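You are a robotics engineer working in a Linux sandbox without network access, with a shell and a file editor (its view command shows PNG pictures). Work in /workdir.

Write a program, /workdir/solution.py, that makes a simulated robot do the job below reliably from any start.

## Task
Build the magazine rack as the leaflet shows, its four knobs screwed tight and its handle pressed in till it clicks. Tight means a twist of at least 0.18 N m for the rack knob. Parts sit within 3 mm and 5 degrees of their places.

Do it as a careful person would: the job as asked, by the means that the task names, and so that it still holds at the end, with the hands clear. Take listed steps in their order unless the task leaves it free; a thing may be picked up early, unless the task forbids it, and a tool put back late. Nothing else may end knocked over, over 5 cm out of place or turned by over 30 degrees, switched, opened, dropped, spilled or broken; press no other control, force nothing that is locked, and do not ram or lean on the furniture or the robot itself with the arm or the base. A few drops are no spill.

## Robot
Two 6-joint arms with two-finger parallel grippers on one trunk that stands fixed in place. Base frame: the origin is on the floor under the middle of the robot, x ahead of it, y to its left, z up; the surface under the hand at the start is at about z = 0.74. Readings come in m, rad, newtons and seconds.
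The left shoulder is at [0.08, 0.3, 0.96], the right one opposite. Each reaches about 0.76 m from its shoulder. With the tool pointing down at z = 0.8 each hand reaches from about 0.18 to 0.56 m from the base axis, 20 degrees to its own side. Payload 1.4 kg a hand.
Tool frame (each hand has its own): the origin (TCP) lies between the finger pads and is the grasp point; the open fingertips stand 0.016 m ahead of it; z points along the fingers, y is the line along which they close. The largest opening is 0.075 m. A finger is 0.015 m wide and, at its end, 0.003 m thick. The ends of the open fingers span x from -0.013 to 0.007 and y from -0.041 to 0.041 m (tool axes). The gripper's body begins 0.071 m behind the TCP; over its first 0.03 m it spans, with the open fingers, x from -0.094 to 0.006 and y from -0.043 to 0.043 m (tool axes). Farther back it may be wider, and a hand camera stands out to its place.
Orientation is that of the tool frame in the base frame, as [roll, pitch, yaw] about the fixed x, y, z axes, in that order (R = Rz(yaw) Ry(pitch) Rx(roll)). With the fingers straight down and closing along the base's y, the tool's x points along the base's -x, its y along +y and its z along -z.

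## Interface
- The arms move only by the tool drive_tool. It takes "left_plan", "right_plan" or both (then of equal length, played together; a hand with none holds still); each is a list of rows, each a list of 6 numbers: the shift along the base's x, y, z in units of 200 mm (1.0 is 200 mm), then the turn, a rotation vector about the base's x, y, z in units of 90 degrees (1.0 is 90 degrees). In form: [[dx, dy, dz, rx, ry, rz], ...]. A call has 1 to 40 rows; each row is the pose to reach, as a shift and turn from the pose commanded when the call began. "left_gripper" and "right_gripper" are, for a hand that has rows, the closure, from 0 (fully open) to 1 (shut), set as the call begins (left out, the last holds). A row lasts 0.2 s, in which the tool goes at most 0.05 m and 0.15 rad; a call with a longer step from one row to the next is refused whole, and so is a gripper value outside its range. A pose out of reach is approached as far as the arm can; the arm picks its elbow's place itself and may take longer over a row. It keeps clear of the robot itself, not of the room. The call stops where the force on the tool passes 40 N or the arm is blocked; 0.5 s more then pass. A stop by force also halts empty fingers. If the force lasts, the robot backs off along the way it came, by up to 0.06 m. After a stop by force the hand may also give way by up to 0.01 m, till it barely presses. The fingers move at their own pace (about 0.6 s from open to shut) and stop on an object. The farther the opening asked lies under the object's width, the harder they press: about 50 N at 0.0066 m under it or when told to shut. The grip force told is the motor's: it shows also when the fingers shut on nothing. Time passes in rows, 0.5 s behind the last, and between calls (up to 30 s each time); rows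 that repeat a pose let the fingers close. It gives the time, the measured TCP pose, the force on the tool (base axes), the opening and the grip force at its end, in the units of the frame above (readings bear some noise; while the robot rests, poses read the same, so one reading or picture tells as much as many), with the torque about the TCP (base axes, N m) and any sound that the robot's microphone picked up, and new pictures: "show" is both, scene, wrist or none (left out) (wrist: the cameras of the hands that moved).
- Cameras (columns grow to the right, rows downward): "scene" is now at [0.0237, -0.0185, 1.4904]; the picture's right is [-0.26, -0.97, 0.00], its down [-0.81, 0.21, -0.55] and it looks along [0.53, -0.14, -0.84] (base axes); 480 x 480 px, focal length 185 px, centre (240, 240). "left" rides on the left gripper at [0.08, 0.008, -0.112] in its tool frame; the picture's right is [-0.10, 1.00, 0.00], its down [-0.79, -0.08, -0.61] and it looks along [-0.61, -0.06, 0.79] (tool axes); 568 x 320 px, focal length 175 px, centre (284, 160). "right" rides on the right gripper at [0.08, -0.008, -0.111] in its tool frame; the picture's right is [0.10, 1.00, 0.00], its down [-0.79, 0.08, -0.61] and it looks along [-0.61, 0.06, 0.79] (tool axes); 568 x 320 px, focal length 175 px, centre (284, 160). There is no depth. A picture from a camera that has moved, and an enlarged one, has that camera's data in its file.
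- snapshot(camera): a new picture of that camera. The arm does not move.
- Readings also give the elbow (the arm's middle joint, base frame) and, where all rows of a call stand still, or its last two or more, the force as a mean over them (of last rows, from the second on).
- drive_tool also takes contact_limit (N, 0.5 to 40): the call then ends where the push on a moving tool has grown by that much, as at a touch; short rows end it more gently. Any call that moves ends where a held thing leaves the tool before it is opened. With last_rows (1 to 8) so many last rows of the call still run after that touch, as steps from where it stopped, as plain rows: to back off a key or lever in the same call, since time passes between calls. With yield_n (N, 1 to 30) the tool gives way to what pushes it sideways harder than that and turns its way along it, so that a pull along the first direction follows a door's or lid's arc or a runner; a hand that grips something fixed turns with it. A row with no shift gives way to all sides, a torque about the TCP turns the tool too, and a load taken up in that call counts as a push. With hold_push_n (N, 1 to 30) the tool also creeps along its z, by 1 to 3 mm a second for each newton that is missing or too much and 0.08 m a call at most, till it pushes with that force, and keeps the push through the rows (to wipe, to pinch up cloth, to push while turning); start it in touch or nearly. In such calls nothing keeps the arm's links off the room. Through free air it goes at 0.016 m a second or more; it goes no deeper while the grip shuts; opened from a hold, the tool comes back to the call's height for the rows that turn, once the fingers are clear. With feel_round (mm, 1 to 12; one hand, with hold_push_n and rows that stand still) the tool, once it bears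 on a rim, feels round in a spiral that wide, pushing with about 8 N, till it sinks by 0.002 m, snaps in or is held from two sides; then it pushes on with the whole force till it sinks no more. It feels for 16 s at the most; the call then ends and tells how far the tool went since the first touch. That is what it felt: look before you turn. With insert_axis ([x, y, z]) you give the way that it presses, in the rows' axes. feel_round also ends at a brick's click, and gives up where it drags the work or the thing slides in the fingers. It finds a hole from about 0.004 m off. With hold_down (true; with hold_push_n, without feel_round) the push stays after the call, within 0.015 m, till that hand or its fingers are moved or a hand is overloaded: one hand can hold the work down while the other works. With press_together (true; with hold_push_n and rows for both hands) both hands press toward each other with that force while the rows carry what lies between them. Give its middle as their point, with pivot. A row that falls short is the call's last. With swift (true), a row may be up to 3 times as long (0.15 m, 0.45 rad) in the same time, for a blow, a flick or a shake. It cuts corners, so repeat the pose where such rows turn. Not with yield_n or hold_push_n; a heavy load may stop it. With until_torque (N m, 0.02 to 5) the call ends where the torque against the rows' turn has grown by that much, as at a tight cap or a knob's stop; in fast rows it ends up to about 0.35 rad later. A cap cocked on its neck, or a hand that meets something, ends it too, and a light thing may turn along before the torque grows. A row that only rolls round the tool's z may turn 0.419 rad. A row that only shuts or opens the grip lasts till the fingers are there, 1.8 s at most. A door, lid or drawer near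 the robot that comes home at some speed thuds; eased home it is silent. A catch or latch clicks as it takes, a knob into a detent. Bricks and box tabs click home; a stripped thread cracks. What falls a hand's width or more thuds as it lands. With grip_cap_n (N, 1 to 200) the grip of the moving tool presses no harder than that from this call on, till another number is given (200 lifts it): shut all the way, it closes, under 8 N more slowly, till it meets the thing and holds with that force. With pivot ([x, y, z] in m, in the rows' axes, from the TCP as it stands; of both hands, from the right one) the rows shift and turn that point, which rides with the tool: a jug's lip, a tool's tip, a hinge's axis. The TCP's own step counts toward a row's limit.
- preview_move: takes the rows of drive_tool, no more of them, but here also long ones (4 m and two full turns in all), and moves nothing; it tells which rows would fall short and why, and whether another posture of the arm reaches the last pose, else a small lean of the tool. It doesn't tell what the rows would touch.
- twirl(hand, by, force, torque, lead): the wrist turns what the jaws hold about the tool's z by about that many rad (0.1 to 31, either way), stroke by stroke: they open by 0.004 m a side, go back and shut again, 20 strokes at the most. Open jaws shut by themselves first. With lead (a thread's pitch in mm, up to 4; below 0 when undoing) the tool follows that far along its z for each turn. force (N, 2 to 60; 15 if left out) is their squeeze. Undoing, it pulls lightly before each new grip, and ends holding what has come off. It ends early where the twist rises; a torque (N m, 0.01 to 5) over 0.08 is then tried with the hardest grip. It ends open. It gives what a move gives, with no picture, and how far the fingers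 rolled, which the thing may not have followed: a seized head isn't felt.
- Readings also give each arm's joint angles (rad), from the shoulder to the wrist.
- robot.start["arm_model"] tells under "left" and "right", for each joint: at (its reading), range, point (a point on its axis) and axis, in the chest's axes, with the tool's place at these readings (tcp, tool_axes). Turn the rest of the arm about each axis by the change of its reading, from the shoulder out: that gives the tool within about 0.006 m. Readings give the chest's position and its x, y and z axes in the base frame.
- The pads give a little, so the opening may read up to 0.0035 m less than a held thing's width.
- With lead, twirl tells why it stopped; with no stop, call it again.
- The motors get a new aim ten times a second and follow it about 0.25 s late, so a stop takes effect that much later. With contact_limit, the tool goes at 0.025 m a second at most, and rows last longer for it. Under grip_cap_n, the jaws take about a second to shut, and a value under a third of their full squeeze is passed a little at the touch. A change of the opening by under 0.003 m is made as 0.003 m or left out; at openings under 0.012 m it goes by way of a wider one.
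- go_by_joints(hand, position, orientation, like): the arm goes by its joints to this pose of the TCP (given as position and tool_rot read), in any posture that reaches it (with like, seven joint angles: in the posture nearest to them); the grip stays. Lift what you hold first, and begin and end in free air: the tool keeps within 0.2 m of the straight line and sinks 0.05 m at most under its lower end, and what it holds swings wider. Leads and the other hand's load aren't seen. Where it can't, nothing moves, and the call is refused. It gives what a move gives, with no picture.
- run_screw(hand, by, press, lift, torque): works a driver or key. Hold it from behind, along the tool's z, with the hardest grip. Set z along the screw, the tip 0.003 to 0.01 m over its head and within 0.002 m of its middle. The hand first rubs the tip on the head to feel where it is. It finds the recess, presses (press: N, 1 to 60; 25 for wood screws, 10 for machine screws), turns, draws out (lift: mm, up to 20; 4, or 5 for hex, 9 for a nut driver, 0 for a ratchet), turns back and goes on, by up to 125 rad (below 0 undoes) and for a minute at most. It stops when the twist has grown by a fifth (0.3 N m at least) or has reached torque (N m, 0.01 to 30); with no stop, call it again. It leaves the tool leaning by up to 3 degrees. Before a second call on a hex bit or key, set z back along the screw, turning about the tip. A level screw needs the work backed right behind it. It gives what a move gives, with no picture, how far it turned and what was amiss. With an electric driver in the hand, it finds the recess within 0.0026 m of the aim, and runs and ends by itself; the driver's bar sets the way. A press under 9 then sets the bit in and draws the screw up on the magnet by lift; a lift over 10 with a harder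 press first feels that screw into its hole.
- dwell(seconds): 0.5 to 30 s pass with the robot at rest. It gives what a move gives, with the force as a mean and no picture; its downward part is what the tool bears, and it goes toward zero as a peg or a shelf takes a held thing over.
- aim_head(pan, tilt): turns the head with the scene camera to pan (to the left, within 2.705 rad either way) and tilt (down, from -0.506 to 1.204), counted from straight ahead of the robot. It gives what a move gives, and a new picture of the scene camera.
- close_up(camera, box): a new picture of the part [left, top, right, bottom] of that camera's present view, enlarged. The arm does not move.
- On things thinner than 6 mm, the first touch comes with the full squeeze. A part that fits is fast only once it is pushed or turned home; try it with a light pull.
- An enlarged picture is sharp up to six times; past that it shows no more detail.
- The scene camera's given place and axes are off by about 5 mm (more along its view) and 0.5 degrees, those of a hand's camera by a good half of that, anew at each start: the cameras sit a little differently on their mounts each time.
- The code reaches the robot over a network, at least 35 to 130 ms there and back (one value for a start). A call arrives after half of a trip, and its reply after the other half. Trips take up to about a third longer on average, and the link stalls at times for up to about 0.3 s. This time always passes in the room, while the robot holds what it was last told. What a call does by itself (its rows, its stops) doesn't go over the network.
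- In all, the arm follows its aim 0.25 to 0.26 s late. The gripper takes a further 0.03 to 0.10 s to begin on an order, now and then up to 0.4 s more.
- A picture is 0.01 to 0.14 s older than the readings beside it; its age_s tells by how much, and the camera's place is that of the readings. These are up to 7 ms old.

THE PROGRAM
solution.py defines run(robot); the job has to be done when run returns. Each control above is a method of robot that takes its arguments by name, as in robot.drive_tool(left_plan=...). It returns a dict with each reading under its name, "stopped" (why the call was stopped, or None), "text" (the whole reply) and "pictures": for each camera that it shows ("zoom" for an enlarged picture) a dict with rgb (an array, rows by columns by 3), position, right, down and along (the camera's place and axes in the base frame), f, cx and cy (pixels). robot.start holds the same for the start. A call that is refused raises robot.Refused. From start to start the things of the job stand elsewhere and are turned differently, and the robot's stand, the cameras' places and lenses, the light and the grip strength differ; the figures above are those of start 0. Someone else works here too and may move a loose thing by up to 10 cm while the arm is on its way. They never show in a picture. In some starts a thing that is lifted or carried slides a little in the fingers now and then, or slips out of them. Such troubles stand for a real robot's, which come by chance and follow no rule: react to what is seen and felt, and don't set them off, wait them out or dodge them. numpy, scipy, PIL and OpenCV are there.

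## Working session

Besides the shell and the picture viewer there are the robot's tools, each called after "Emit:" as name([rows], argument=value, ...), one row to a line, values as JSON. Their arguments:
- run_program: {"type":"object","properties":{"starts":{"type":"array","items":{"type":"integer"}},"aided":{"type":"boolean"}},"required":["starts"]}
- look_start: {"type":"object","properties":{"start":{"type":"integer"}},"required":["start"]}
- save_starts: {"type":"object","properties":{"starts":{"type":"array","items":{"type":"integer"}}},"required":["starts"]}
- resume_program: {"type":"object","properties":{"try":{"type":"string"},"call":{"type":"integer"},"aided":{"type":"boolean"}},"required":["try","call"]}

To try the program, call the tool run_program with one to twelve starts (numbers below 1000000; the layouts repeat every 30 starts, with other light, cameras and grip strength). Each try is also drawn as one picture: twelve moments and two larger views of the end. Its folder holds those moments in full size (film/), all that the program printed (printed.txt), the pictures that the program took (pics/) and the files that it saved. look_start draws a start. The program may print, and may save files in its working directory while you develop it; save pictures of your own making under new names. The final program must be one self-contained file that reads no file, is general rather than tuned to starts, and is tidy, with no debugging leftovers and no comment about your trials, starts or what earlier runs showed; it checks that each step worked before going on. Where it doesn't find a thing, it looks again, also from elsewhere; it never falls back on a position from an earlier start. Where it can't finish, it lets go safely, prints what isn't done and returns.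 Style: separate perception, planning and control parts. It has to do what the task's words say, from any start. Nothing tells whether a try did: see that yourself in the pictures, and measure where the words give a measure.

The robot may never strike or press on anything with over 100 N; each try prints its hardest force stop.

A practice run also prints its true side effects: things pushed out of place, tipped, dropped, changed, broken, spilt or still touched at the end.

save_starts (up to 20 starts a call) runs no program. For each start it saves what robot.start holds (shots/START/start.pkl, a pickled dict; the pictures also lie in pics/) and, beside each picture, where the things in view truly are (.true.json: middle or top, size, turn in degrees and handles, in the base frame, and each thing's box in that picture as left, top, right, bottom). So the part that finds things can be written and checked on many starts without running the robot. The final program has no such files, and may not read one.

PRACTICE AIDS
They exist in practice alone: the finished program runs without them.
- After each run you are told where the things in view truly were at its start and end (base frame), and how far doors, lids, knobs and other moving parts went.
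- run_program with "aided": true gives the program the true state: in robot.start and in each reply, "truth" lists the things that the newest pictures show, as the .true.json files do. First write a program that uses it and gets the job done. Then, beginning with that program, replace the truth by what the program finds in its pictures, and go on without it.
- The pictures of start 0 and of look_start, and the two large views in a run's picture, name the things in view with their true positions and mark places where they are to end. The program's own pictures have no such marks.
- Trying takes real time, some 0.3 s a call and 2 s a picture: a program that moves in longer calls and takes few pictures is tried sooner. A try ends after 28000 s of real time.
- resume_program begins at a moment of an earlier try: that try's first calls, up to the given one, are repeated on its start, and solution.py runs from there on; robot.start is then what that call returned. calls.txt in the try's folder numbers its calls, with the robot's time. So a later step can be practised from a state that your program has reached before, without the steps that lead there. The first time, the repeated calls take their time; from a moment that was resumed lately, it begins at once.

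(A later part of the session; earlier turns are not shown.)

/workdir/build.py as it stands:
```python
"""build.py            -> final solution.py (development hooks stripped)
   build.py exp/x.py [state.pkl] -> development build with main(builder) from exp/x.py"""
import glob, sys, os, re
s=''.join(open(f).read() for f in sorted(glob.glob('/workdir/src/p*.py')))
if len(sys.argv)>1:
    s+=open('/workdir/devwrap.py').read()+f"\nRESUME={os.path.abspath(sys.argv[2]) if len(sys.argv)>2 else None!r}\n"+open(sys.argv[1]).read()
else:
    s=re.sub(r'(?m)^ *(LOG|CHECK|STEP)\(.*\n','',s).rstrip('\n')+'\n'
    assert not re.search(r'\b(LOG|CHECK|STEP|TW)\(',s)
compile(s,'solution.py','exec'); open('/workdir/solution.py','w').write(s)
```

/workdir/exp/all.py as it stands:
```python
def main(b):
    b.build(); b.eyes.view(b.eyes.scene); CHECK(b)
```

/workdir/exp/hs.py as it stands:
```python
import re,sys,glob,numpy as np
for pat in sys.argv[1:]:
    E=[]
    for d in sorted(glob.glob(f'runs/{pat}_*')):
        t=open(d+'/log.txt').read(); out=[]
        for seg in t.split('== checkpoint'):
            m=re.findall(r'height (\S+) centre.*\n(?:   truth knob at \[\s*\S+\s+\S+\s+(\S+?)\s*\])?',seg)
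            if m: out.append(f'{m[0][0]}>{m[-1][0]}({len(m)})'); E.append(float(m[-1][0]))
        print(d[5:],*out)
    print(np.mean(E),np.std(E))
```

Emit:
run_program(starts=[105,134,150,152,153,156,158,159,161,163,166,168], aided=true)

```text
start 105: the program ran to its end; ended at 1372 s after 986 calls; force stops 0; side effects: none; picture: runs/033_start105/film.png
truly, at the start (base frame, m): magazine rack base middle [0.529, 0.069, 0.823], turned 172.0 degrees; spindle middle [0.408, 0.41, 0.817], turned -87.0 degrees; spindle middle [0.411, 0.362, 0.817], turned -87.0 degrees; spindle middle [0.414, 0.315, 0.817], turned -87.0 degrees; spindle middle [0.416, 0.267, 0.817], turned -87.0 degrees; spindle middle [0.468, 0.414, 0.817], turned -87.0 degrees; spindle middle [0.471, 0.366, 0.817], turned -87.0 degrees; spindle middle [0.473, 0.318, 0.817], turned -87.0 degrees; spindle middle [0.476, 0.27, 0.817], turned -87.0 degrees; rack rail middle [0.46, -0.221, 0.75], turned 0.0 degrees; rack rail middle [0.482, -0.271, 0.75], turned -3.0 degrees; rack knob middle [0.325, 0.31, 0.751], turned 95.0 degrees; rack knob middle [0.327, 0.211, 0.751], turned 5.0 degrees; rack knob middle [0.523, -0.07, 0.751], turned 174.0 degrees; rack knob middle [0.598, -0.098, 0.751], turned -20.0 degrees; rack handle middle [0.457, -0.37, 0.862], turned -11.0 degrees
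truly, at the end (base frame, m): magazine rack base middle [0.38, 0.006, 0.823], turned 89.0 degrees; spindle middle [0.321, -0.02, 0.818], turned -106.0 degrees; spindle middle [0.32, -0.074, 0.818], turned -106.0 degrees; spindle middle [0.438, 0.032, 0.818], turned -46.0 degrees; spindle middle [0.436, -0.076, 0.818], turned -76.0 degrees; spindle middle [0.323, 0.088, 0.818], turned 164.0 degrees; spindle middle [0.322, 0.034, 0.818], turned -46.0 degrees; spindle middle [0.439, 0.086, 0.818], turned -121.0 degrees; spindle middle [0.437, -0.022, 0.818], turned -46.0 degrees; rack rail middle [0.437, 0.005, 0.887], turned 89.0 degrees; rack rail middle [0.322, 0.007, 0.887], turned 89.0 degrees; rack knob middle [0.324, 0.142, 0.908], turned 87.0 degrees; rack knob middle [0.44, 0.14, 0.908], turned -25.0 degrees; rack knob middle [0.319, -0.128, 0.908], turned -20.0 degrees; rack knob middle [0.435, -0.13, 0.908], turned 67.0 degrees; rack handle middle [0.38, 0.006, 0.864], turned 89.0 degrees
#34 Trouble while trying to place the base: the knob is no longer where it was.
#90 Trouble while trying to place the base: the knob slipped out of the fingers.

start 134: the program ran to its end; ended at 1355 s after 1012 calls; force stops 0; side effects: none; picture: runs/033_start134/film.png
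truly, at the start (base frame, m): magazine rack base middle [0.525, -0.063, 0.823], turned -94.0 degrees; spindle middle [0.46, 0.359, 0.817], turned -96.0 degrees; spindle middle [0.455, 0.311, 0.817], turned -96.0 degrees; spindle middle [0.45, 0.263, 0.817], turned -96.0 degrees; spindle middle [0.445, 0.215, 0.817], turned -96.0 degrees; spindle middle [0.52, 0.352, 0.817], turned -96.0 degrees; spindle middle [0.515, 0.304, 0.817], turned -96.0 degrees; spindle middle [0.509, 0.257, 0.817], turned -96.0 degrees; spindle middle [0.504, 0.209, 0.817], turned -96.0 degrees; rack rail middle [0.466, -0.278, 0.75], turned -2.0 degrees; rack rail middle [0.495, -0.327, 0.75], turned 0.0 degrees; rack knob middle [0.578, 0.133, 0.751], turned -122.0 degrees; rack knob middle [0.38, -0.156, 0.751], turned 93.0 degrees; rack knob middle [0.396, -0.1, 0.751], turned -98.0 degrees; rack knob middle [0.333, -0.211, 0.751], turned 47.0 degrees; rack handle middle [0.507, -0.457, 0.861], turned 34.0 degrees
truly, at the end (base frame, m): magazine rack base middle [0.373, 0.008, 0.823], turned -92.0 degrees; spindle middle [0.314, -0.017, 0.818], turned -104.0 degrees; spindle middle [0.312, -0.071, 0.818], turned -104.0 degrees; spindle middle [0.432, 0.032, 0.818], turned -52.0 degrees; spindle middle [0.43, -0.022, 0.818], turned -59.0 degrees; spindle middle [0.319, 0.091, 0.818], turned 166.0 degrees; spindle middle [0.316, 0.037, 0.818], turned -59.0 degrees; spindle middle [0.434, 0.086, 0.818], turned -124.0 degrees; spindle middle [0.427, -0.076, 0.818], turned -173.0 degrees; rack rail middle [0.43, 0.005, 0.887], turned 88.0 degrees; rack rail middle [0.316, 0.01, 0.887], turned 87.0 degrees; rack knob middle [0.437, 0.14, 0.908], turned -86.0 degrees; rack knob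 middle [0.309, -0.125, 0.908], turned -158.0 degrees; rack knob middle [0.321, 0.145, 0.908], turned 41.0 degrees; rack knob middle [0.425, -0.13, 0.908], turned 157.0 degrees; rack handle middle [0.373, 0.008, 0.864], turned 87.0 degrees
#600 Trouble while trying to screw a knob tight: the knob is no longer where it was.

start 150: the program ran to its end; ended at 1295 s after 953 calls; force stops 0; side effects: none; picture: runs/033_start150/film.png
truly, at the start (base frame, m): magazine rack base middle [0.455, -0.1, 0.823], turned -90.0 degrees; spindle middle [0.506, 0.286, 0.817], turned -128.0 degrees; spindle middle [0.476, 0.248, 0.817], turned -128.0 degrees; spindle middle [0.447, 0.211, 0.817], turned -128.0 degrees; spindle middle [0.417, 0.173, 0.817], turned -128.0 degrees; spindle middle [0.553, 0.249, 0.817], turned -128.0 degrees; spindle middle [0.523, 0.211, 0.817], turned -128.0 degrees; spindle middle [0.494, 0.173, 0.817], turned -128.0 degrees; spindle middle [0.464, 0.136, 0.817], turned -128.0 degrees; rack rail middle [0.422, -0.305, 0.75], turned 1.0 degrees; rack rail middle [0.471, -0.379, 0.75], turned 0.0 degrees; rack knob middle [0.304, 0.178, 0.751], turned 12.0 degrees; rack knob middle [0.298, 0.074, 0.751], turned 49.0 degrees; rack knob middle [0.309, -0.1, 0.751], turned 73.0 degrees; rack knob middle [0.619, -0.15, 0.751], turned -166.0 degrees; rack handle middle [0.509, -0.458, 0.861], turned -8.0 degrees
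truly, at the end (base frame, m): magazine rack base middle [0.34, -0.06, 0.823], turned -93.0 degrees; spindle middle [0.278, -0.138, 0.818], turned 132.0 degrees; spindle middle [0.281, -0.084, 0.818], turned -168.0 degrees; spindle middle [0.402, 0.018, 0.818], turned -123.0 degrees; spindle middle [0.397, -0.09, 0.818], turned 132.0 degrees; spindle middle [0.286, 0.024, 0.818], turned 147.0 degrees; spindle middle [0.284, -0.03, 0.818], turned -62.0 degrees; spindle middle [0.399, -0.036, 0.818], turned -63.0 degrees; spindle middle [0.393, -0.144, 0.818], turned -168.0 degrees; rack rail middle [0.397, -0.063, 0.887], turned 87.0 degrees; rack rail middle [0.283, -0.057, 0.887], turned 87.0 degrees; rack knob middle [0.405, 0.072, 0.908], turned 33.0 degrees; rack knob middle [0.289, 0.078, 0.908], turned -156.0 degrees; rack knob middle [0.275, -0.191, 0.908], turned 107.0 degrees; rack knob middle [0.391, -0.197, 0.908], turned -13.0 degrees; rack handle middle [0.34, -0.06, 0.864], turned 87.0 degrees
#102 Trouble while trying to place the base: the knob is no longer where it was.

start 152: the program ran to its end; ended at 1384 s after 1060 calls; force stops 0; side effects: none; picture: runs/033_start152/film.png
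truly, at the start (base frame, m): magazine rack base middle [0.569, 0.012, 0.823], turned -84.0 degrees; spindle middle [0.455, 0.385, 0.817], turned -122.0 degrees; spindle middle [0.429, 0.345, 0.817], turned -122.0 degrees; spindle middle [0.403, 0.304, 0.817], turned -122.0 degrees; spindle middle [0.378, 0.264, 0.817], turned -122.0 degrees; spindle middle [0.505, 0.353, 0.817], turned -122.0 degrees; spindle middle [0.48, 0.313, 0.817], turned -122.0 degrees; spindle middle [0.454, 0.272, 0.817], turned -122.0 degrees; spindle middle [0.428, 0.232, 0.817], turned -122.0 degrees; rack rail middle [0.459, -0.191, 0.75], turned -2.0 degrees; rack rail middle [0.468, -0.271, 0.75], turned -2.0 degrees; rack knob middle [0.422, -0.098, 0.751], turned 84.0 degrees; rack knob middle [0.395, -0.032, 0.751], turned 111.0 degrees; rack knob middle [0.336, 0.058, 0.751], turned -169.0 degrees; rack knob middle [0.369, -0.098, 0.751], turned -89.0 degrees; rack handle middle [0.486, -0.381, 0.861], turned 21.0 degrees
truly, at the end (base frame, m): magazine rack base middle [0.337, 0.019, 0.823], turned -88.0 degrees; spindle middle [0.282, -0.064, 0.818], turned 122.0 degrees; spindle middle [0.28, -0.01, 0.818], turned -163.0 degrees; spindle middle [0.393, 0.101, 0.818], turned -118.0 degrees; spindle middle [0.396, -0.007, 0.818], turned -43.0 degrees; spindle middle [0.278, 0.044, 0.818], turned -163.0 degrees; spindle middle [0.277, 0.098, 0.818], turned 152.0 degrees; spindle middle [0.394, 0.047, 0.818], turned -58.0 degrees; spindle middle [0.398, -0.061, 0.818], turned -178.0 degrees; rack rail middle [0.395, 0.02, 0.887], turned 92.0 degrees; rack rail middle [0.279, 0.016, 0.887], turned 92.0 degrees; rack knob middle [0.283, -0.118, 0.908], turned 139.0 degrees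; rack knob middle [0.399, -0.114, 0.908], turned 44.0 degrees; rack knob middle [0.275, 0.152, 0.908], turned -128.0 degrees; rack knob middle [0.391, 0.155, 0.908], turned -50.0 degrees; rack handle middle [0.337, 0.019, 0.864], turned 92.0 degrees

start 153: the program ran to its end; ended at 1303 s after 947 calls; force stops 0; side effects: none; picture: runs/033_start153/film.png
truly, at the start (base frame, m): magazine rack base middle [0.509, -0.018, 0.823], turned 96.0 degrees; spindle middle [0.465, 0.395, 0.817], turned -65.0 degrees; spindle middle [0.485, 0.351, 0.817], turned -65.0 degrees; spindle middle [0.506, 0.308, 0.817], turned -65.0 degrees; spindle middle [0.527, 0.265, 0.817], turned -65.0 degrees; spindle middle [0.519, 0.421, 0.817], turned -65.0 degrees; spindle middle [0.54, 0.377, 0.817], turned -65.0 degrees; spindle middle [0.56, 0.334, 0.817], turned -65.0 degrees; spindle middle [0.581, 0.291, 0.817], turned -65.0 degrees; rack rail middle [0.495, -0.215, 0.75], turned 0.0 degrees; rack rail middle [0.501, -0.314, 0.75], turned 2.0 degrees; rack knob middle [0.461, 0.183, 0.751], turned -155.0 degrees; rack knob middle [0.321, 0.181, 0.751], turned 29.0 degrees; rack knob middle [0.365, 0.043, 0.751], turned 81.0 degrees; rack knob middle [0.378, -0.058, 0.751], turned -60.0 degrees; rack handle middle [0.436, -0.385, 0.861], turned 2.0 degrees
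truly, at the end (base frame, m): magazine rack base middle [0.377, 0.009, 0.823], turned 89.0 degrees; spindle middle [0.436, 0.089, 0.818], turned -166.0 degrees; spindle middle [0.435, 0.035, 0.818], turned -46.0 degrees; spindle middle [0.435, -0.019, 0.818], turned -45.0 degrees; spindle middle [0.434, -0.073, 0.818], turned -76.0 degrees; spindle middle [0.319, -0.017, 0.818], turned -166.0 degrees; spindle middle [0.32, 0.09, 0.818], turned -167.0 degrees; spindle middle [0.32, 0.037, 0.818], turned -46.0 degrees; spindle middle [0.318, -0.072, 0.818], turned -106.0 degrees; rack rail middle [0.434, 0.009, 0.887], turned 89.0 degrees; rack rail middle [0.32, 0.01, 0.887], turned 89.0 degrees; rack knob middle [0.437, 0.143, 0.908], turned -163.0 degrees; rack knob middle [0.321, 0.144, 0.908], turned -124.0 degrees; rack knob middle [0.433, -0.127, 0.908], turned 63.0 degrees; rack knob middle [0.317, -0.125, 0.908], turned 9.0 degrees; rack handle middle [0.377, 0.009, 0.864], turned 89.0 degrees
#52 Trouble while trying to place the base: the knob is no longer where it was.

start 156: the program ran to its end; ended at 1257 s after 904 calls; force stops 0; side effects: none; picture: runs/033_start156/film.png
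truly, at the start (base frame, m): magazine rack base middle [0.483, 0.046, 0.823], turned -69.0 degrees; spindle middle [0.399, 0.438, 0.817], turned -76.0 degrees; spindle middle [0.411, 0.391, 0.817], turned -76.0 degrees; spindle middle [0.423, 0.345, 0.817], turned -76.0 degrees; spindle middle [0.435, 0.298, 0.817], turned -76.0 degrees; spindle middle [0.457, 0.453, 0.817], turned -76.0 degrees; spindle middle [0.469, 0.406, 0.817], turned -76.0 degrees; spindle middle [0.481, 0.36, 0.817], turned -76.0 degrees; spindle middle [0.493, 0.313, 0.817], turned -76.0 degrees; rack rail middle [0.413, -0.166, 0.75], turned -3.0 degrees; rack rail middle [0.453, -0.219, 0.75], turned 0.0 degrees; rack knob middle [0.299, 0.282, 0.751], turned -142.0 degrees; rack knob middle [0.284, 0.346, 0.751], turned 125.0 degrees; rack knob middle [0.313, -0.018, 0.751], turned 19.0 degrees; rack knob middle [0.285, 0.181, 0.751], turned 101.0 degrees; rack handle middle [0.459, -0.345, 0.861], turned 27.0 degrees
truly, at the end (base frame, m): magazine rack base middle [0.333, 0.045, 0.823], turned -88.0 degrees; spindle middle [0.276, 0.016, 0.818], turned -103.0 degrees; spindle middle [0.278, -0.038, 0.818], turned -103.0 degrees; spindle middle [0.39, 0.074, 0.818], turned -43.0 degrees; spindle middle [0.393, -0.034, 0.818], turned -103.0 degrees; spindle middle [0.273, 0.124, 0.818], turned -178.0 degrees; spindle middle [0.274, 0.07, 0.818], turned -43.0 degrees; spindle middle [0.388, 0.128, 0.818], turned -119.0 degrees; spindle middle [0.392, 0.02, 0.818], turned -43.0 degrees; rack rail middle [0.391, 0.047, 0.887], turned 92.0 degrees; rack rail middle [0.275, 0.044, 0.887], turned 92.0 degrees; rack knob middle [0.387, 0.182, 0.908], turned -148.0 degrees; rack knob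 middle [0.271, 0.178, 0.908], turned 103.0 degrees; rack knob middle [0.279, -0.092, 0.908], turned 84.0 degrees; rack knob middle [0.395, -0.088, 0.908], turned 93.0 degrees; rack handle middle [0.333, 0.045, 0.864], turned 92.0 degrees
#34 Trouble while trying to place the base: the knob is no longer where it was.

start 158: the program ran to its end; ended at 1253 s after 951 calls; force stops 0; side effects: none; picture: runs/033_start158/film.png
truly, at the start (base frame, m): magazine rack base middle [0.591, -0.08, 0.823], turned -96.0 degrees; spindle middle [0.532, 0.313, 0.817], turned -117.0 degrees; spindle middle [0.51, 0.271, 0.817], turned -117.0 degrees; spindle middle [0.488, 0.228, 0.817], turned -117.0 degrees; spindle middle [0.466, 0.185, 0.817], turned -117.0 degrees; spindle middle [0.586, 0.286, 0.817], turned -117.0 degrees; spindle middle [0.564, 0.243, 0.817], turned -117.0 degrees; spindle middle [0.542, 0.201, 0.817], turned -117.0 degrees; spindle middle [0.52, 0.158, 0.817], turned -117.0 degrees; rack rail middle [0.551, -0.323, 0.75], turned 174.0 degrees; rack rail middle [0.563, -0.384, 0.75], turned 1.0 degrees; rack knob middle [0.375, -0.248, 0.751], turned -109.0 degrees; rack knob middle [0.45, -0.209, 0.751], turned -1.0 degrees; rack knob middle [0.397, -0.017, 0.751], turned -179.0 degrees; rack knob middle [0.414, -0.15, 0.751], turned 23.0 degrees; rack handle middle [0.563, -0.493, 0.861], turned 16.0 degrees
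truly, at the end (base frame, m): magazine rack base middle [0.419, -0.031, 0.823], turned -90.0 degrees; spindle middle [0.362, -0.059, 0.818], turned -120.0 degrees; spindle middle [0.362, -0.113, 0.818], turned -105.0 degrees; spindle middle [0.477, 0.05, 0.818], turned -104.0 degrees; spindle middle [0.478, -0.058, 0.818], turned -134.0 degrees; spindle middle [0.361, 0.049, 0.818], turned 165.0 degrees; spindle middle [0.361, -0.005, 0.818], turned -119.0 degrees; spindle middle [0.477, -0.004, 0.818], turned -119.0 degrees; spindle middle [0.478, -0.112, 0.818], turned -134.0 degrees; rack rail middle [0.477, -0.031, 0.887], turned -90.0 degrees; rack rail middle [0.361, -0.032, 0.887], turned 91.0 degrees; rack knob middle [0.478, -0.166, 0.908], turned 7.0 degrees; rack knob middle [0.362, -0.167, 0.908], turned -67.0 degrees; rack knob middle [0.36, 0.103, 0.908], turned -143.0 degrees; rack knob middle [0.476, 0.104, 0.908], turned 76.0 degrees; rack handle middle [0.419, -0.031, 0.864], turned 90.0 degrees
#600 Trouble while trying to screw a knob tight: the knob is no longer where it was.

start 159: the program ran to its end; ended at 1383 s after 944 calls; force stops 0; side effects: none; picture: runs/033_start159/film.png
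truly, at the start (base frame, m): magazine rack base middle [0.549, 0.044, 0.823], turned -89.0 degrees; spindle middle [0.499, 0.45, 0.817], turned -87.0 degrees; spindle middle [0.502, 0.402, 0.817], turned -87.0 degrees; spindle middle [0.505, 0.354, 0.817], turned -87.0 degrees; spindle middle [0.508, 0.306, 0.817], turned -87.0 degrees; spindle middle [0.559, 0.454, 0.817], turned -87.0 degrees; spindle middle [0.562, 0.406, 0.817], turned -87.0 degrees; spindle middle [0.565, 0.358, 0.817], turned -87.0 degrees; spindle middle [0.567, 0.31, 0.817], turned -87.0 degrees; rack rail middle [0.459, -0.164, 0.75], turned 8.0 degrees; rack rail middle [0.464, -0.237, 0.75], turned -4.0 degrees; rack knob middle [0.394, 0.21, 0.751], turned -84.0 degrees; rack knob middle [0.523, 0.239, 0.751], turned 100.0 degrees; rack knob middle [0.388, 0.11, 0.751], turned 168.0 degrees; rack knob middle [0.362, 0.013, 0.751], turned -87.0 degrees; rack handle middle [0.496, -0.352, 0.861], turned -2.0 degrees
truly, at the end (base frame, m): magazine rack base middle [0.376, 0.041, 0.823], turned -89.0 degrees; spindle middle [0.433, 0.123, 0.818], turned 167.0 degrees; spindle middle [0.434, 0.069, 0.818], turned -44.0 degrees; spindle middle [0.434, 0.015, 0.818], turned -44.0 degrees; spindle middle [0.435, -0.039, 0.818], turned -104.0 degrees; spindle middle [0.317, 0.121, 0.818], turned -179.0 degrees; spindle middle [0.318, 0.067, 0.818], turned -120.0 degrees; spindle middle [0.319, 0.013, 0.818], turned -164.0 degrees; spindle middle [0.32, -0.041, 0.818], turned -164.0 degrees; rack rail middle [0.319, 0.04, 0.887], turned 91.0 degrees; rack rail middle [0.433, 0.042, 0.887], turned 91.0 degrees; rack knob middle [0.432, 0.177, 0.908], turned -168.0 degrees; rack knob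 middle [0.316, 0.175, 0.908], turned 169.0 degrees; rack knob middle [0.436, -0.093, 0.908], turned 69.0 degrees; rack knob middle [0.32, -0.095, 0.908], turned -71.0 degrees; rack handle middle [0.376, 0.041, 0.864], turned 91.0 degrees
#565 Trouble while trying to screw a knob tight: the knob is no longer where it was.

start 161: the program ran to its end; ended at 1237 s after 942 calls; force stops 0; side effects: none; picture: runs/033_start161/film.png
truly, at the start (base frame, m): magazine rack base middle [0.589, -0.033, 0.823], turned -92.0 degrees; spindle middle [0.46, 0.352, 0.817], turned -88.0 degrees; spindle middle [0.461, 0.304, 0.817], turned -88.0 degrees; spindle middle [0.463, 0.256, 0.817], turned -88.0 degrees; spindle middle [0.464, 0.208, 0.817], turned -88.0 degrees; spindle middle [0.519, 0.354, 0.817], turned -88.0 degrees; spindle middle [0.521, 0.306, 0.817], turned -88.0 degrees; spindle middle [0.523, 0.258, 0.817], turned -88.0 degrees; spindle middle [0.524, 0.21, 0.817], turned -88.0 degrees; rack rail middle [0.49, -0.247, 0.75], turned -5.0 degrees; rack rail middle [0.513, -0.365, 0.75], turned -3.0 degrees; rack knob middle [0.404, -0.106, 0.751], turned -153.0 degrees; rack knob middle [0.464, 0.153, 0.751], turned -3.0 degrees; rack knob middle [0.349, -0.023, 0.751], turned 150.0 degrees; rack knob middle [0.371, 0.041, 0.751], turned -42.0 degrees; rack handle middle [0.518, -0.442, 0.861], turned 1.0 degrees
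truly, at the end (base frame, m): magazine rack base middle [0.37, -0.005, 0.823], turned -92.0 degrees; spindle middle [0.311, -0.03, 0.818], turned -106.0 degrees; spindle middle [0.31, -0.084, 0.818], turned -106.0 degrees; spindle middle [0.429, 0.02, 0.818], turned -47.0 degrees; spindle middle [0.425, -0.088, 0.818], turned -151.0 degrees; spindle middle [0.315, 0.078, 0.818], turned 178.0 degrees; spindle middle [0.313, 0.024, 0.818], turned -47.0 degrees; spindle middle [0.431, 0.074, 0.818], turned -122.0 degrees; spindle middle [0.427, -0.034, 0.818], turned -47.0 degrees; rack rail middle [0.428, -0.006, 0.887], turned 88.0 degrees; rack rail middle [0.313, -0.003, 0.887], turned 88.0 degrees; rack knob middle [0.316, 0.132, 0.908], turned -116.0 degrees; rack knob middle [0.432, 0.128, 0.908], turned -24.0 degrees; rack knob middle [0.424, -0.142, 0.908], turned -113.0 degrees; rack knob middle [0.308, -0.138, 0.908], turned 8.0 degrees; rack handle middle [0.37, -0.005, 0.864], turned 88.0 degrees

start 163: the program ran to its end; ended at 1365 s after 963 calls; force stops 0; side effects: none; picture: runs/033_start163/film.png
truly, at the start (base frame, m): magazine rack base middle [0.552, -0.007, 0.823], turned -85.0 degrees; spindle middle [0.453, 0.362, 0.817], turned -88.0 degrees; spindle middle [0.454, 0.314, 0.817], turned -88.0 degrees; spindle middle [0.456, 0.266, 0.817], turned -88.0 degrees; spindle middle [0.457, 0.218, 0.817], turned -88.0 degrees; spindle middle [0.513, 0.364, 0.817], turned -88.0 degrees; spindle middle [0.514, 0.316, 0.817], turned -88.0 degrees; spindle middle [0.516, 0.268, 0.817], turned -88.0 degrees; spindle middle [0.517, 0.22, 0.817], turned -88.0 degrees; rack rail middle [0.457, -0.214, 0.75], turned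 -1.0 degrees; rack rail middle [0.528, -0.295, 0.75], turned 172.0 degrees; rack knob middle [0.319, 0.032, 0.751], turned 129.0 degrees; rack knob middle [0.384, 0.359, 0.751], turned -41.0 degrees; rack knob middle [0.339, -0.106, 0.751], turned -121.0 degrees; rack knob middle [0.428, 0.065, 0.751], turned -79.0 degrees; rack handle middle [0.503, -0.409, 0.861], turned -13.0 degrees
truly, at the end (base frame, m): magazine rack base middle [0.38, 0.0, 0.823], turned -91.0 degrees; spindle middle [0.322, -0.026, 0.818], turned -106.0 degrees; spindle middle [0.321, -0.08, 0.818], turned -105.0 degrees; spindle middle [0.439, 0.027, 0.818], turned -46.0 degrees; spindle middle [0.437, -0.081, 0.818], turned -76.0 degrees; spindle middle [0.324, 0.082, 0.818], turned 179.0 degrees; spindle middle [0.323, 0.028, 0.818], turned -46.0 degrees; spindle middle [0.439, 0.081, 0.818], turned -121.0 degrees; spindle middle [0.438, -0.027, 0.818], turned -46.0 degrees; rack rail middle [0.438, 0.0, 0.887], turned 89.0 degrees; rack rail middle [0.323, 0.001, 0.887], turned -91.0 degrees; rack knob middle [0.436, -0.136, 0.908], turned 165.0 degrees; rack knob middle [0.324, 0.136, 0.908], turned -49.0 degrees; rack knob middle [0.32, -0.134, 0.908], turned -64.0 degrees; rack knob middle [0.44, 0.134, 0.908], turned -83.0 degrees; rack handle middle [0.38, 0.0, 0.864], turned 89.0 degrees
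#41 Trouble while trying to place the base: the knob slipped out of the fingers.
#113 Trouble while trying to place the base: the knob slipped out of the fingers.

start 166: the program ran to its end; ended at 1309 s after 907 calls; force stops 0; side effects: none; picture: runs/033_start166/film.png
truly, at the start (base frame, m): magazine rack base middle [0.499, 0.007, 0.823], turned 173.0 degrees; spindle middle [0.482, 0.318, 0.817], turned -102.0 degrees; spindle middle [0.472, 0.271, 0.817], turned -102.0 degrees; spindle middle [0.463, 0.224, 0.817], turned -102.0 degrees; spindle middle [0.453, 0.177, 0.817], turned -102.0 degrees; spindle middle [0.541, 0.306, 0.817], turned -102.0 degrees; spindle middle [0.531, 0.259, 0.817], turned -102.0 degrees; spindle middle [0.521, 0.212, 0.817], turned -102.0 degrees; spindle middle [0.511, 0.165, 0.817], turned -102.0 degrees; rack rail middle [0.561, -0.232, 0.75], turned 0.0 degrees; rack rail middle [0.473, -0.289, 0.75], turned 5.0 degrees; rack knob middle [0.338, 0.27, 0.751], turned -129.0 degrees; rack knob middle [0.39, 0.212, 0.751], turned 90.0 degrees; rack knob middle [0.43, -0.151, 0.751], turned 173.0 degrees; rack knob middle [0.393, 0.163, 0.751], turned -86.0 degrees; rack handle middle [0.525, -0.38, 0.861], turned -9.0 degrees
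truly, at the end (base frame, m): magazine rack base middle [0.374, -0.031, 0.823], turned 92.0 degrees; spindle middle [0.317, -0.06, 0.818], turned -118.0 degrees; spindle middle [0.318, -0.114, 0.818], turned -103.0 degrees; spindle middle [0.431, -0.003, 0.818], turned -43.0 degrees; spindle middle [0.432, -0.057, 0.818], turned -43.0 degrees; spindle middle [0.313, 0.047, 0.818], turned 167.0 degrees; spindle middle [0.315, -0.006, 0.818], turned -58.0 degrees; spindle middle [0.429, 0.051, 0.818], turned -119.0 degrees; spindle middle [0.434, -0.111, 0.818], turned -163.0 degrees; rack rail middle [0.432, -0.03, 0.887], turned 92.0 degrees; rack rail middle [0.316, -0.033, 0.887], turned 92.0 degrees; rack knob middle [0.427, 0.105, 0.908], turned -134.0 degrees; rack knob middle [0.311, 0.102, 0.908], turned 84.0 degrees; rack knob middle [0.436, -0.164, 0.908], turned -133.0 degrees; rack knob middle [0.32, -0.168, 0.908], turned 11.0 degrees; rack handle middle [0.374, -0.031, 0.864], turned 92.0 degrees
#545 Trouble while trying to screw a knob tight: the knob is no longer where it was.

start 168: the program ran to its end; ended at 1299 s after 942 calls; force stops 0; side effects: none; picture: runs/033_start168/film.png
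truly, at the start (base frame, m): magazine rack base middle [0.485, -0.064, 0.823], turned -93.0 degrees; spindle middle [0.35, 0.357, 0.817], turned -79.0 degrees; spindle middle [0.359, 0.31, 0.817], turned -79.0 degrees; spindle middle [0.368, 0.263, 0.817], turned -79.0 degrees; spindle middle [0.378, 0.216, 0.817], turned -79.0 degrees; spindle middle [0.408, 0.369, 0.817], turned -79.0 degrees; spindle middle [0.418, 0.322, 0.817], turned -79.0 degrees; spindle middle [0.427, 0.275, 0.817], turned -79.0 degrees; spindle middle [0.437, 0.228, 0.817], turned -79.0 degrees; rack rail middle [0.497, -0.284, 0.75], turned -1.0 degrees; rack rail middle [0.446, -0.354, 0.75], turned 1.0 degrees; rack knob middle [0.348, 0.129, 0.751], turned -123.0 degrees; rack knob middle [0.326, 0.045, 0.751], turned -54.0 degrees; rack knob middle [0.339, -0.06, 0.751], turned -90.0 degrees; rack knob middle [0.309, -0.134, 0.751], turned -59.0 degrees; rack handle middle [0.429, -0.457, 0.861], turned -20.0 degrees
truly, at the end (base frame, m): magazine rack base middle [0.329, -0.014, 0.823], turned -91.0 degrees; spindle middle [0.27, -0.039, 0.818], turned -106.0 degrees; spindle middle [0.269, -0.093, 0.818], turned -106.0 degrees; spindle middle [0.388, 0.011, 0.818], turned -46.0 degrees; spindle middle [0.385, -0.096, 0.818], turned -107.0 degrees; spindle middle [0.273, 0.069, 0.818], turned 178.0 degrees; spindle middle [0.272, 0.015, 0.818], turned -47.0 degrees; spindle middle [0.389, 0.066, 0.818], turned -122.0 degrees; spindle middle [0.386, -0.042, 0.818], turned -46.0 degrees; rack rail middle [0.387, -0.015, 0.887], turned 88.0 degrees; rack rail middle [0.272, -0.013, 0.887], turned 89.0 degrees; rack knob middle [0.39, 0.12, 0.908], turned -131.0 degrees;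 rack knob middle [0.383, -0.15, 0.908], turned -48.0 degrees; rack knob middle [0.274, 0.123, 0.908], turned -53.0 degrees; rack knob middle [0.267, -0.147, 0.908], turned -5.0 degrees; rack handle middle [0.329, -0.014, 0.864], turned 88.0 degrees
```

```bash
cd /workdir; for r in $(ls runs | grep '^033'); do echo -n "$r: "; grep -h ' peak' runs/$r/log.txt | awk '{printf "%.2f ", $NF}'; echo; done; ./py exp/hs.py 033 | tail -14; ls runs/033_start105 | head -20; cat runs/033_start105/printed.txt | head
```

```text
033_start105: 0.47 0.51 0.55 0.49 
033_start134: 0.46 0.49 0.44 0.49 
033_start150: 0.45 0.45 0.48 0.47 
033_start152: 0.46 0.48 0.44 0.44 
033_start153: 0.45 0.44 0.44 0.43 
033_start156: 0.49 0.47 0.00 0.43 0.48 
033_start158: 0.00 0.44 0.44 0.00 0.45 0.54 
033_start159: 0.45 0.49 0.47 0.47 
033_start161: 0.50 0.46 0.44 0.44 
033_start163: 0.47 0.43 0.48 0.46 
033_start166: 0.47 0.47 0.46 0.50 
033_start168: 0.47 0.47 0.44 0.00 0.48 
033_start105 6.3>0.1(14) 6.0>0.4(14) 6.3>1.4(14) 6.2>1.1(14)
033_start134 6.4>-0.1(15) 6.1>0.8(14) 6.1>0.6(17) 7.1>1.6(16)
033_start150 6.6>0.4(15) 6.2>1.4(14) 6.9>2.0(16) 6.6>1.1(15)
033_start152 5.8>1.2(13) 5.8>1.1(13) 6.5>1.3(15) 6.5>1.4(15)
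033_start153 6.1>0.7(14) 6.1>0.5(14) 6.9>1.4(16) 6.9>1.8(16)
033_start156 5.6>1.1(13) 5.4>0.1(13) 5.1>0.1(13) 6.3>0.7(14)
033_start158 4.9>-0.2(13) 5.7>0.4(13) 5.3>-0.1(13) 6.3>1.0(14)
033_start159 5.9>1.7(14) 6.4>0.9(15) 6.9>1.8(16) 6.6>1.3(15)
033_start161 6.1>0.6(14) 6.2>0.8(14) 6.4>0.9(14) 6.6>1.0(15)
033_start163 6.6>2.0(15) 5.9>0.5(14) 6.3>1.0(14) 6.5>1.4(15)
033_start166 5.9>-0.4(14) 5.8>0.9(13) 5.6>0.5(13) 5.8>0.7(13)
033_start168 6.3>0.9(14) 5.7>-0.4(13) 6.2>0.9(14) 5.3>0.3(13)
0.8458333333333335 0.6003326624093974
calls.txt
film
film.png
fits
log.txt
pics
printed.txt
solution.py
state_111.pkl
state_167.pkl
state_205.pkl
state_235.pkl
state_267.pkl
state_29.pkl
state_297.pkl
state_335.pkl
state_367.pkl
state_398.pkl
state_4.pkl
state_435.pkl
#34 Trouble while trying to place the base: the knob is no longer where it was.
#90 Trouble while trying to place the base: the knob slipped out of the fingers.
```

View /workdir/runs/033_start105/film.png

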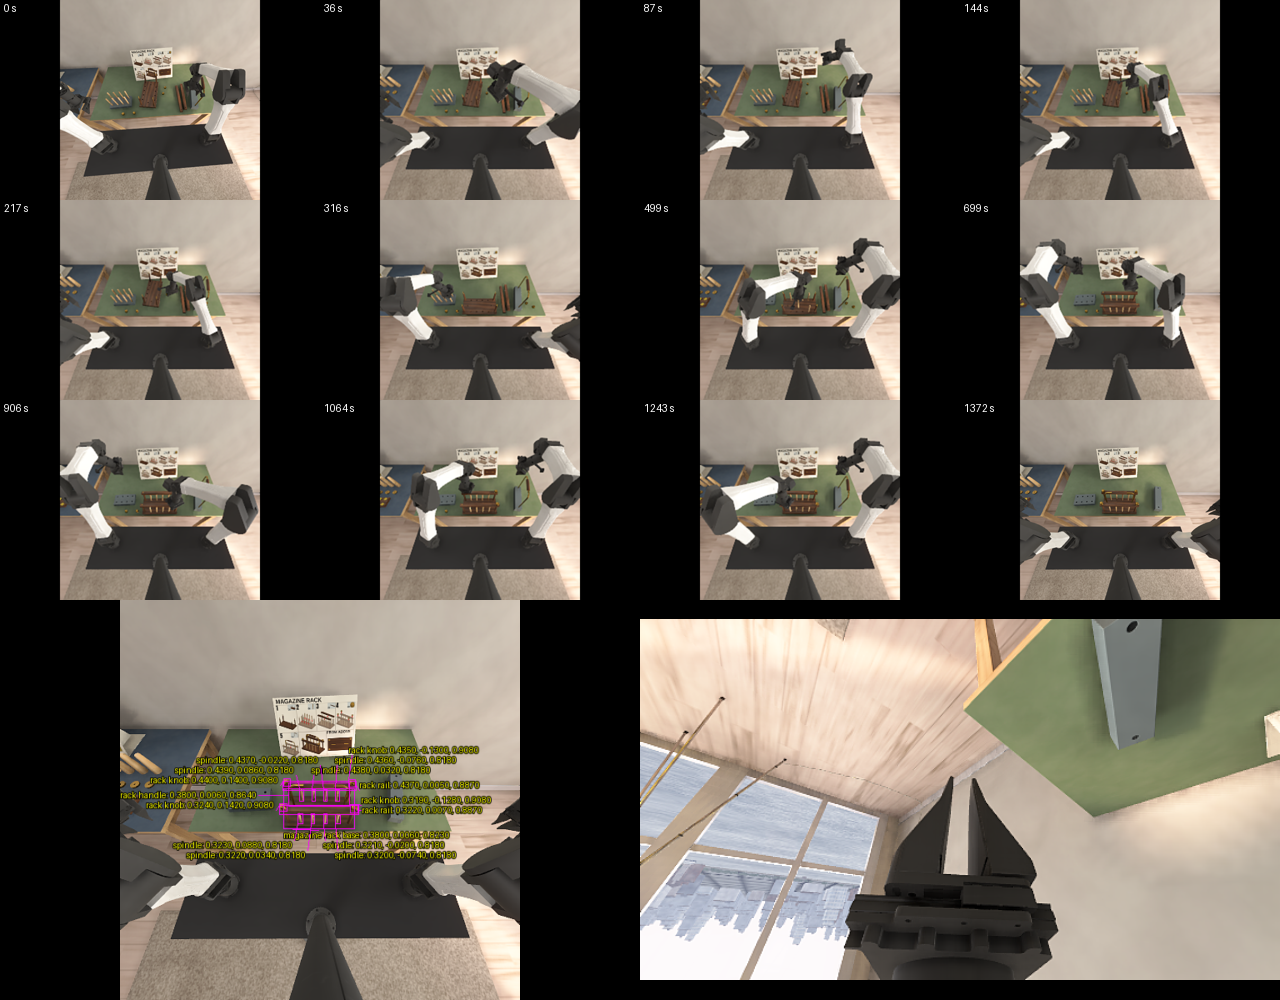

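```bash
cd /workdir && grep -n 'nudge\|inject\|Trouble\|==' runs/032_start120/log.txt | tail -30 | cut -c1-160; cat runs/032_start120/printed.txt; ./py build.py exp/all.py runs/032_start120/state_770.pkl
```

```text
172:== checkpoint set a spindle call 182 t=246
199:== checkpoint set a spindle call 212 t=271
227:== checkpoint set a spindle call 243 t=299
257:== checkpoint set a spindle call 276 t=334
287:== checkpoint set a spindle call 309 t=368
316:== checkpoint set a spindle call 341 t=400
344:== checkpoint set a spindle call 372 t=428
393:== checkpoint set a rail call 418 t=474
394:== inject rail [460.5 -79.1 740. ]
403:== height 0.06499999999999999
435:== checkpoint find a rail call 452 t=540
475:== checkpoint set a rail call 491 t=580
524:== checkpoint screw a knob tight call 543 t=627
525:== inject knob [ 438.6 -169.1  740. ]
534:== height 0.034999999999999996
612:== checkpoint find a knob call 579 t=695
658:== checkpoint screw a knob tight call 628 t=747
659:== inject knob [365.  128.8 740. ]
669:== height 0.024999999999999998
743:== checkpoint find a knob call 661 t=807
762:== checkpoint turn a knob up call 680 t=845
831:== checkpoint find a knob call 696 t=881
849:== checkpoint turn a knob up call 714 t=914
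918:== checkpoint find a knob call 730 t=950
955:== checkpoint screw a knob tight call 770 t=990
1409:!! Trouble while trying to screw a knob tight: no knob can be brought to its place.
1852:!! Trouble while trying to screw a knob tight: no knob can be brought to its place.
1936:!! Trouble while trying to screw a knob tight: the left hand was stopped: stopped in row 5 (left hand): the force on the tool passed its limit at 40 N (the
2005:== checkpoint find a knob call 1126 t=1779
2505:== checkpoint screw a knob tight call 1335 t=2208
inject rail 418
inject knob 543
inject knob 628
#925 Trouble while trying to screw a knob tight: no knob can be brought to its place.
#1071 Trouble while trying to screw a knob tight: no knob can be brought to its place.
#1108 Trouble while trying to screw a knob tight: the left hand was stopped: stopped in row 5 (left hand): the force on the tool passed its limit at 40 N (the readings are from after the stop); the commanded pose is now the measured one.
```

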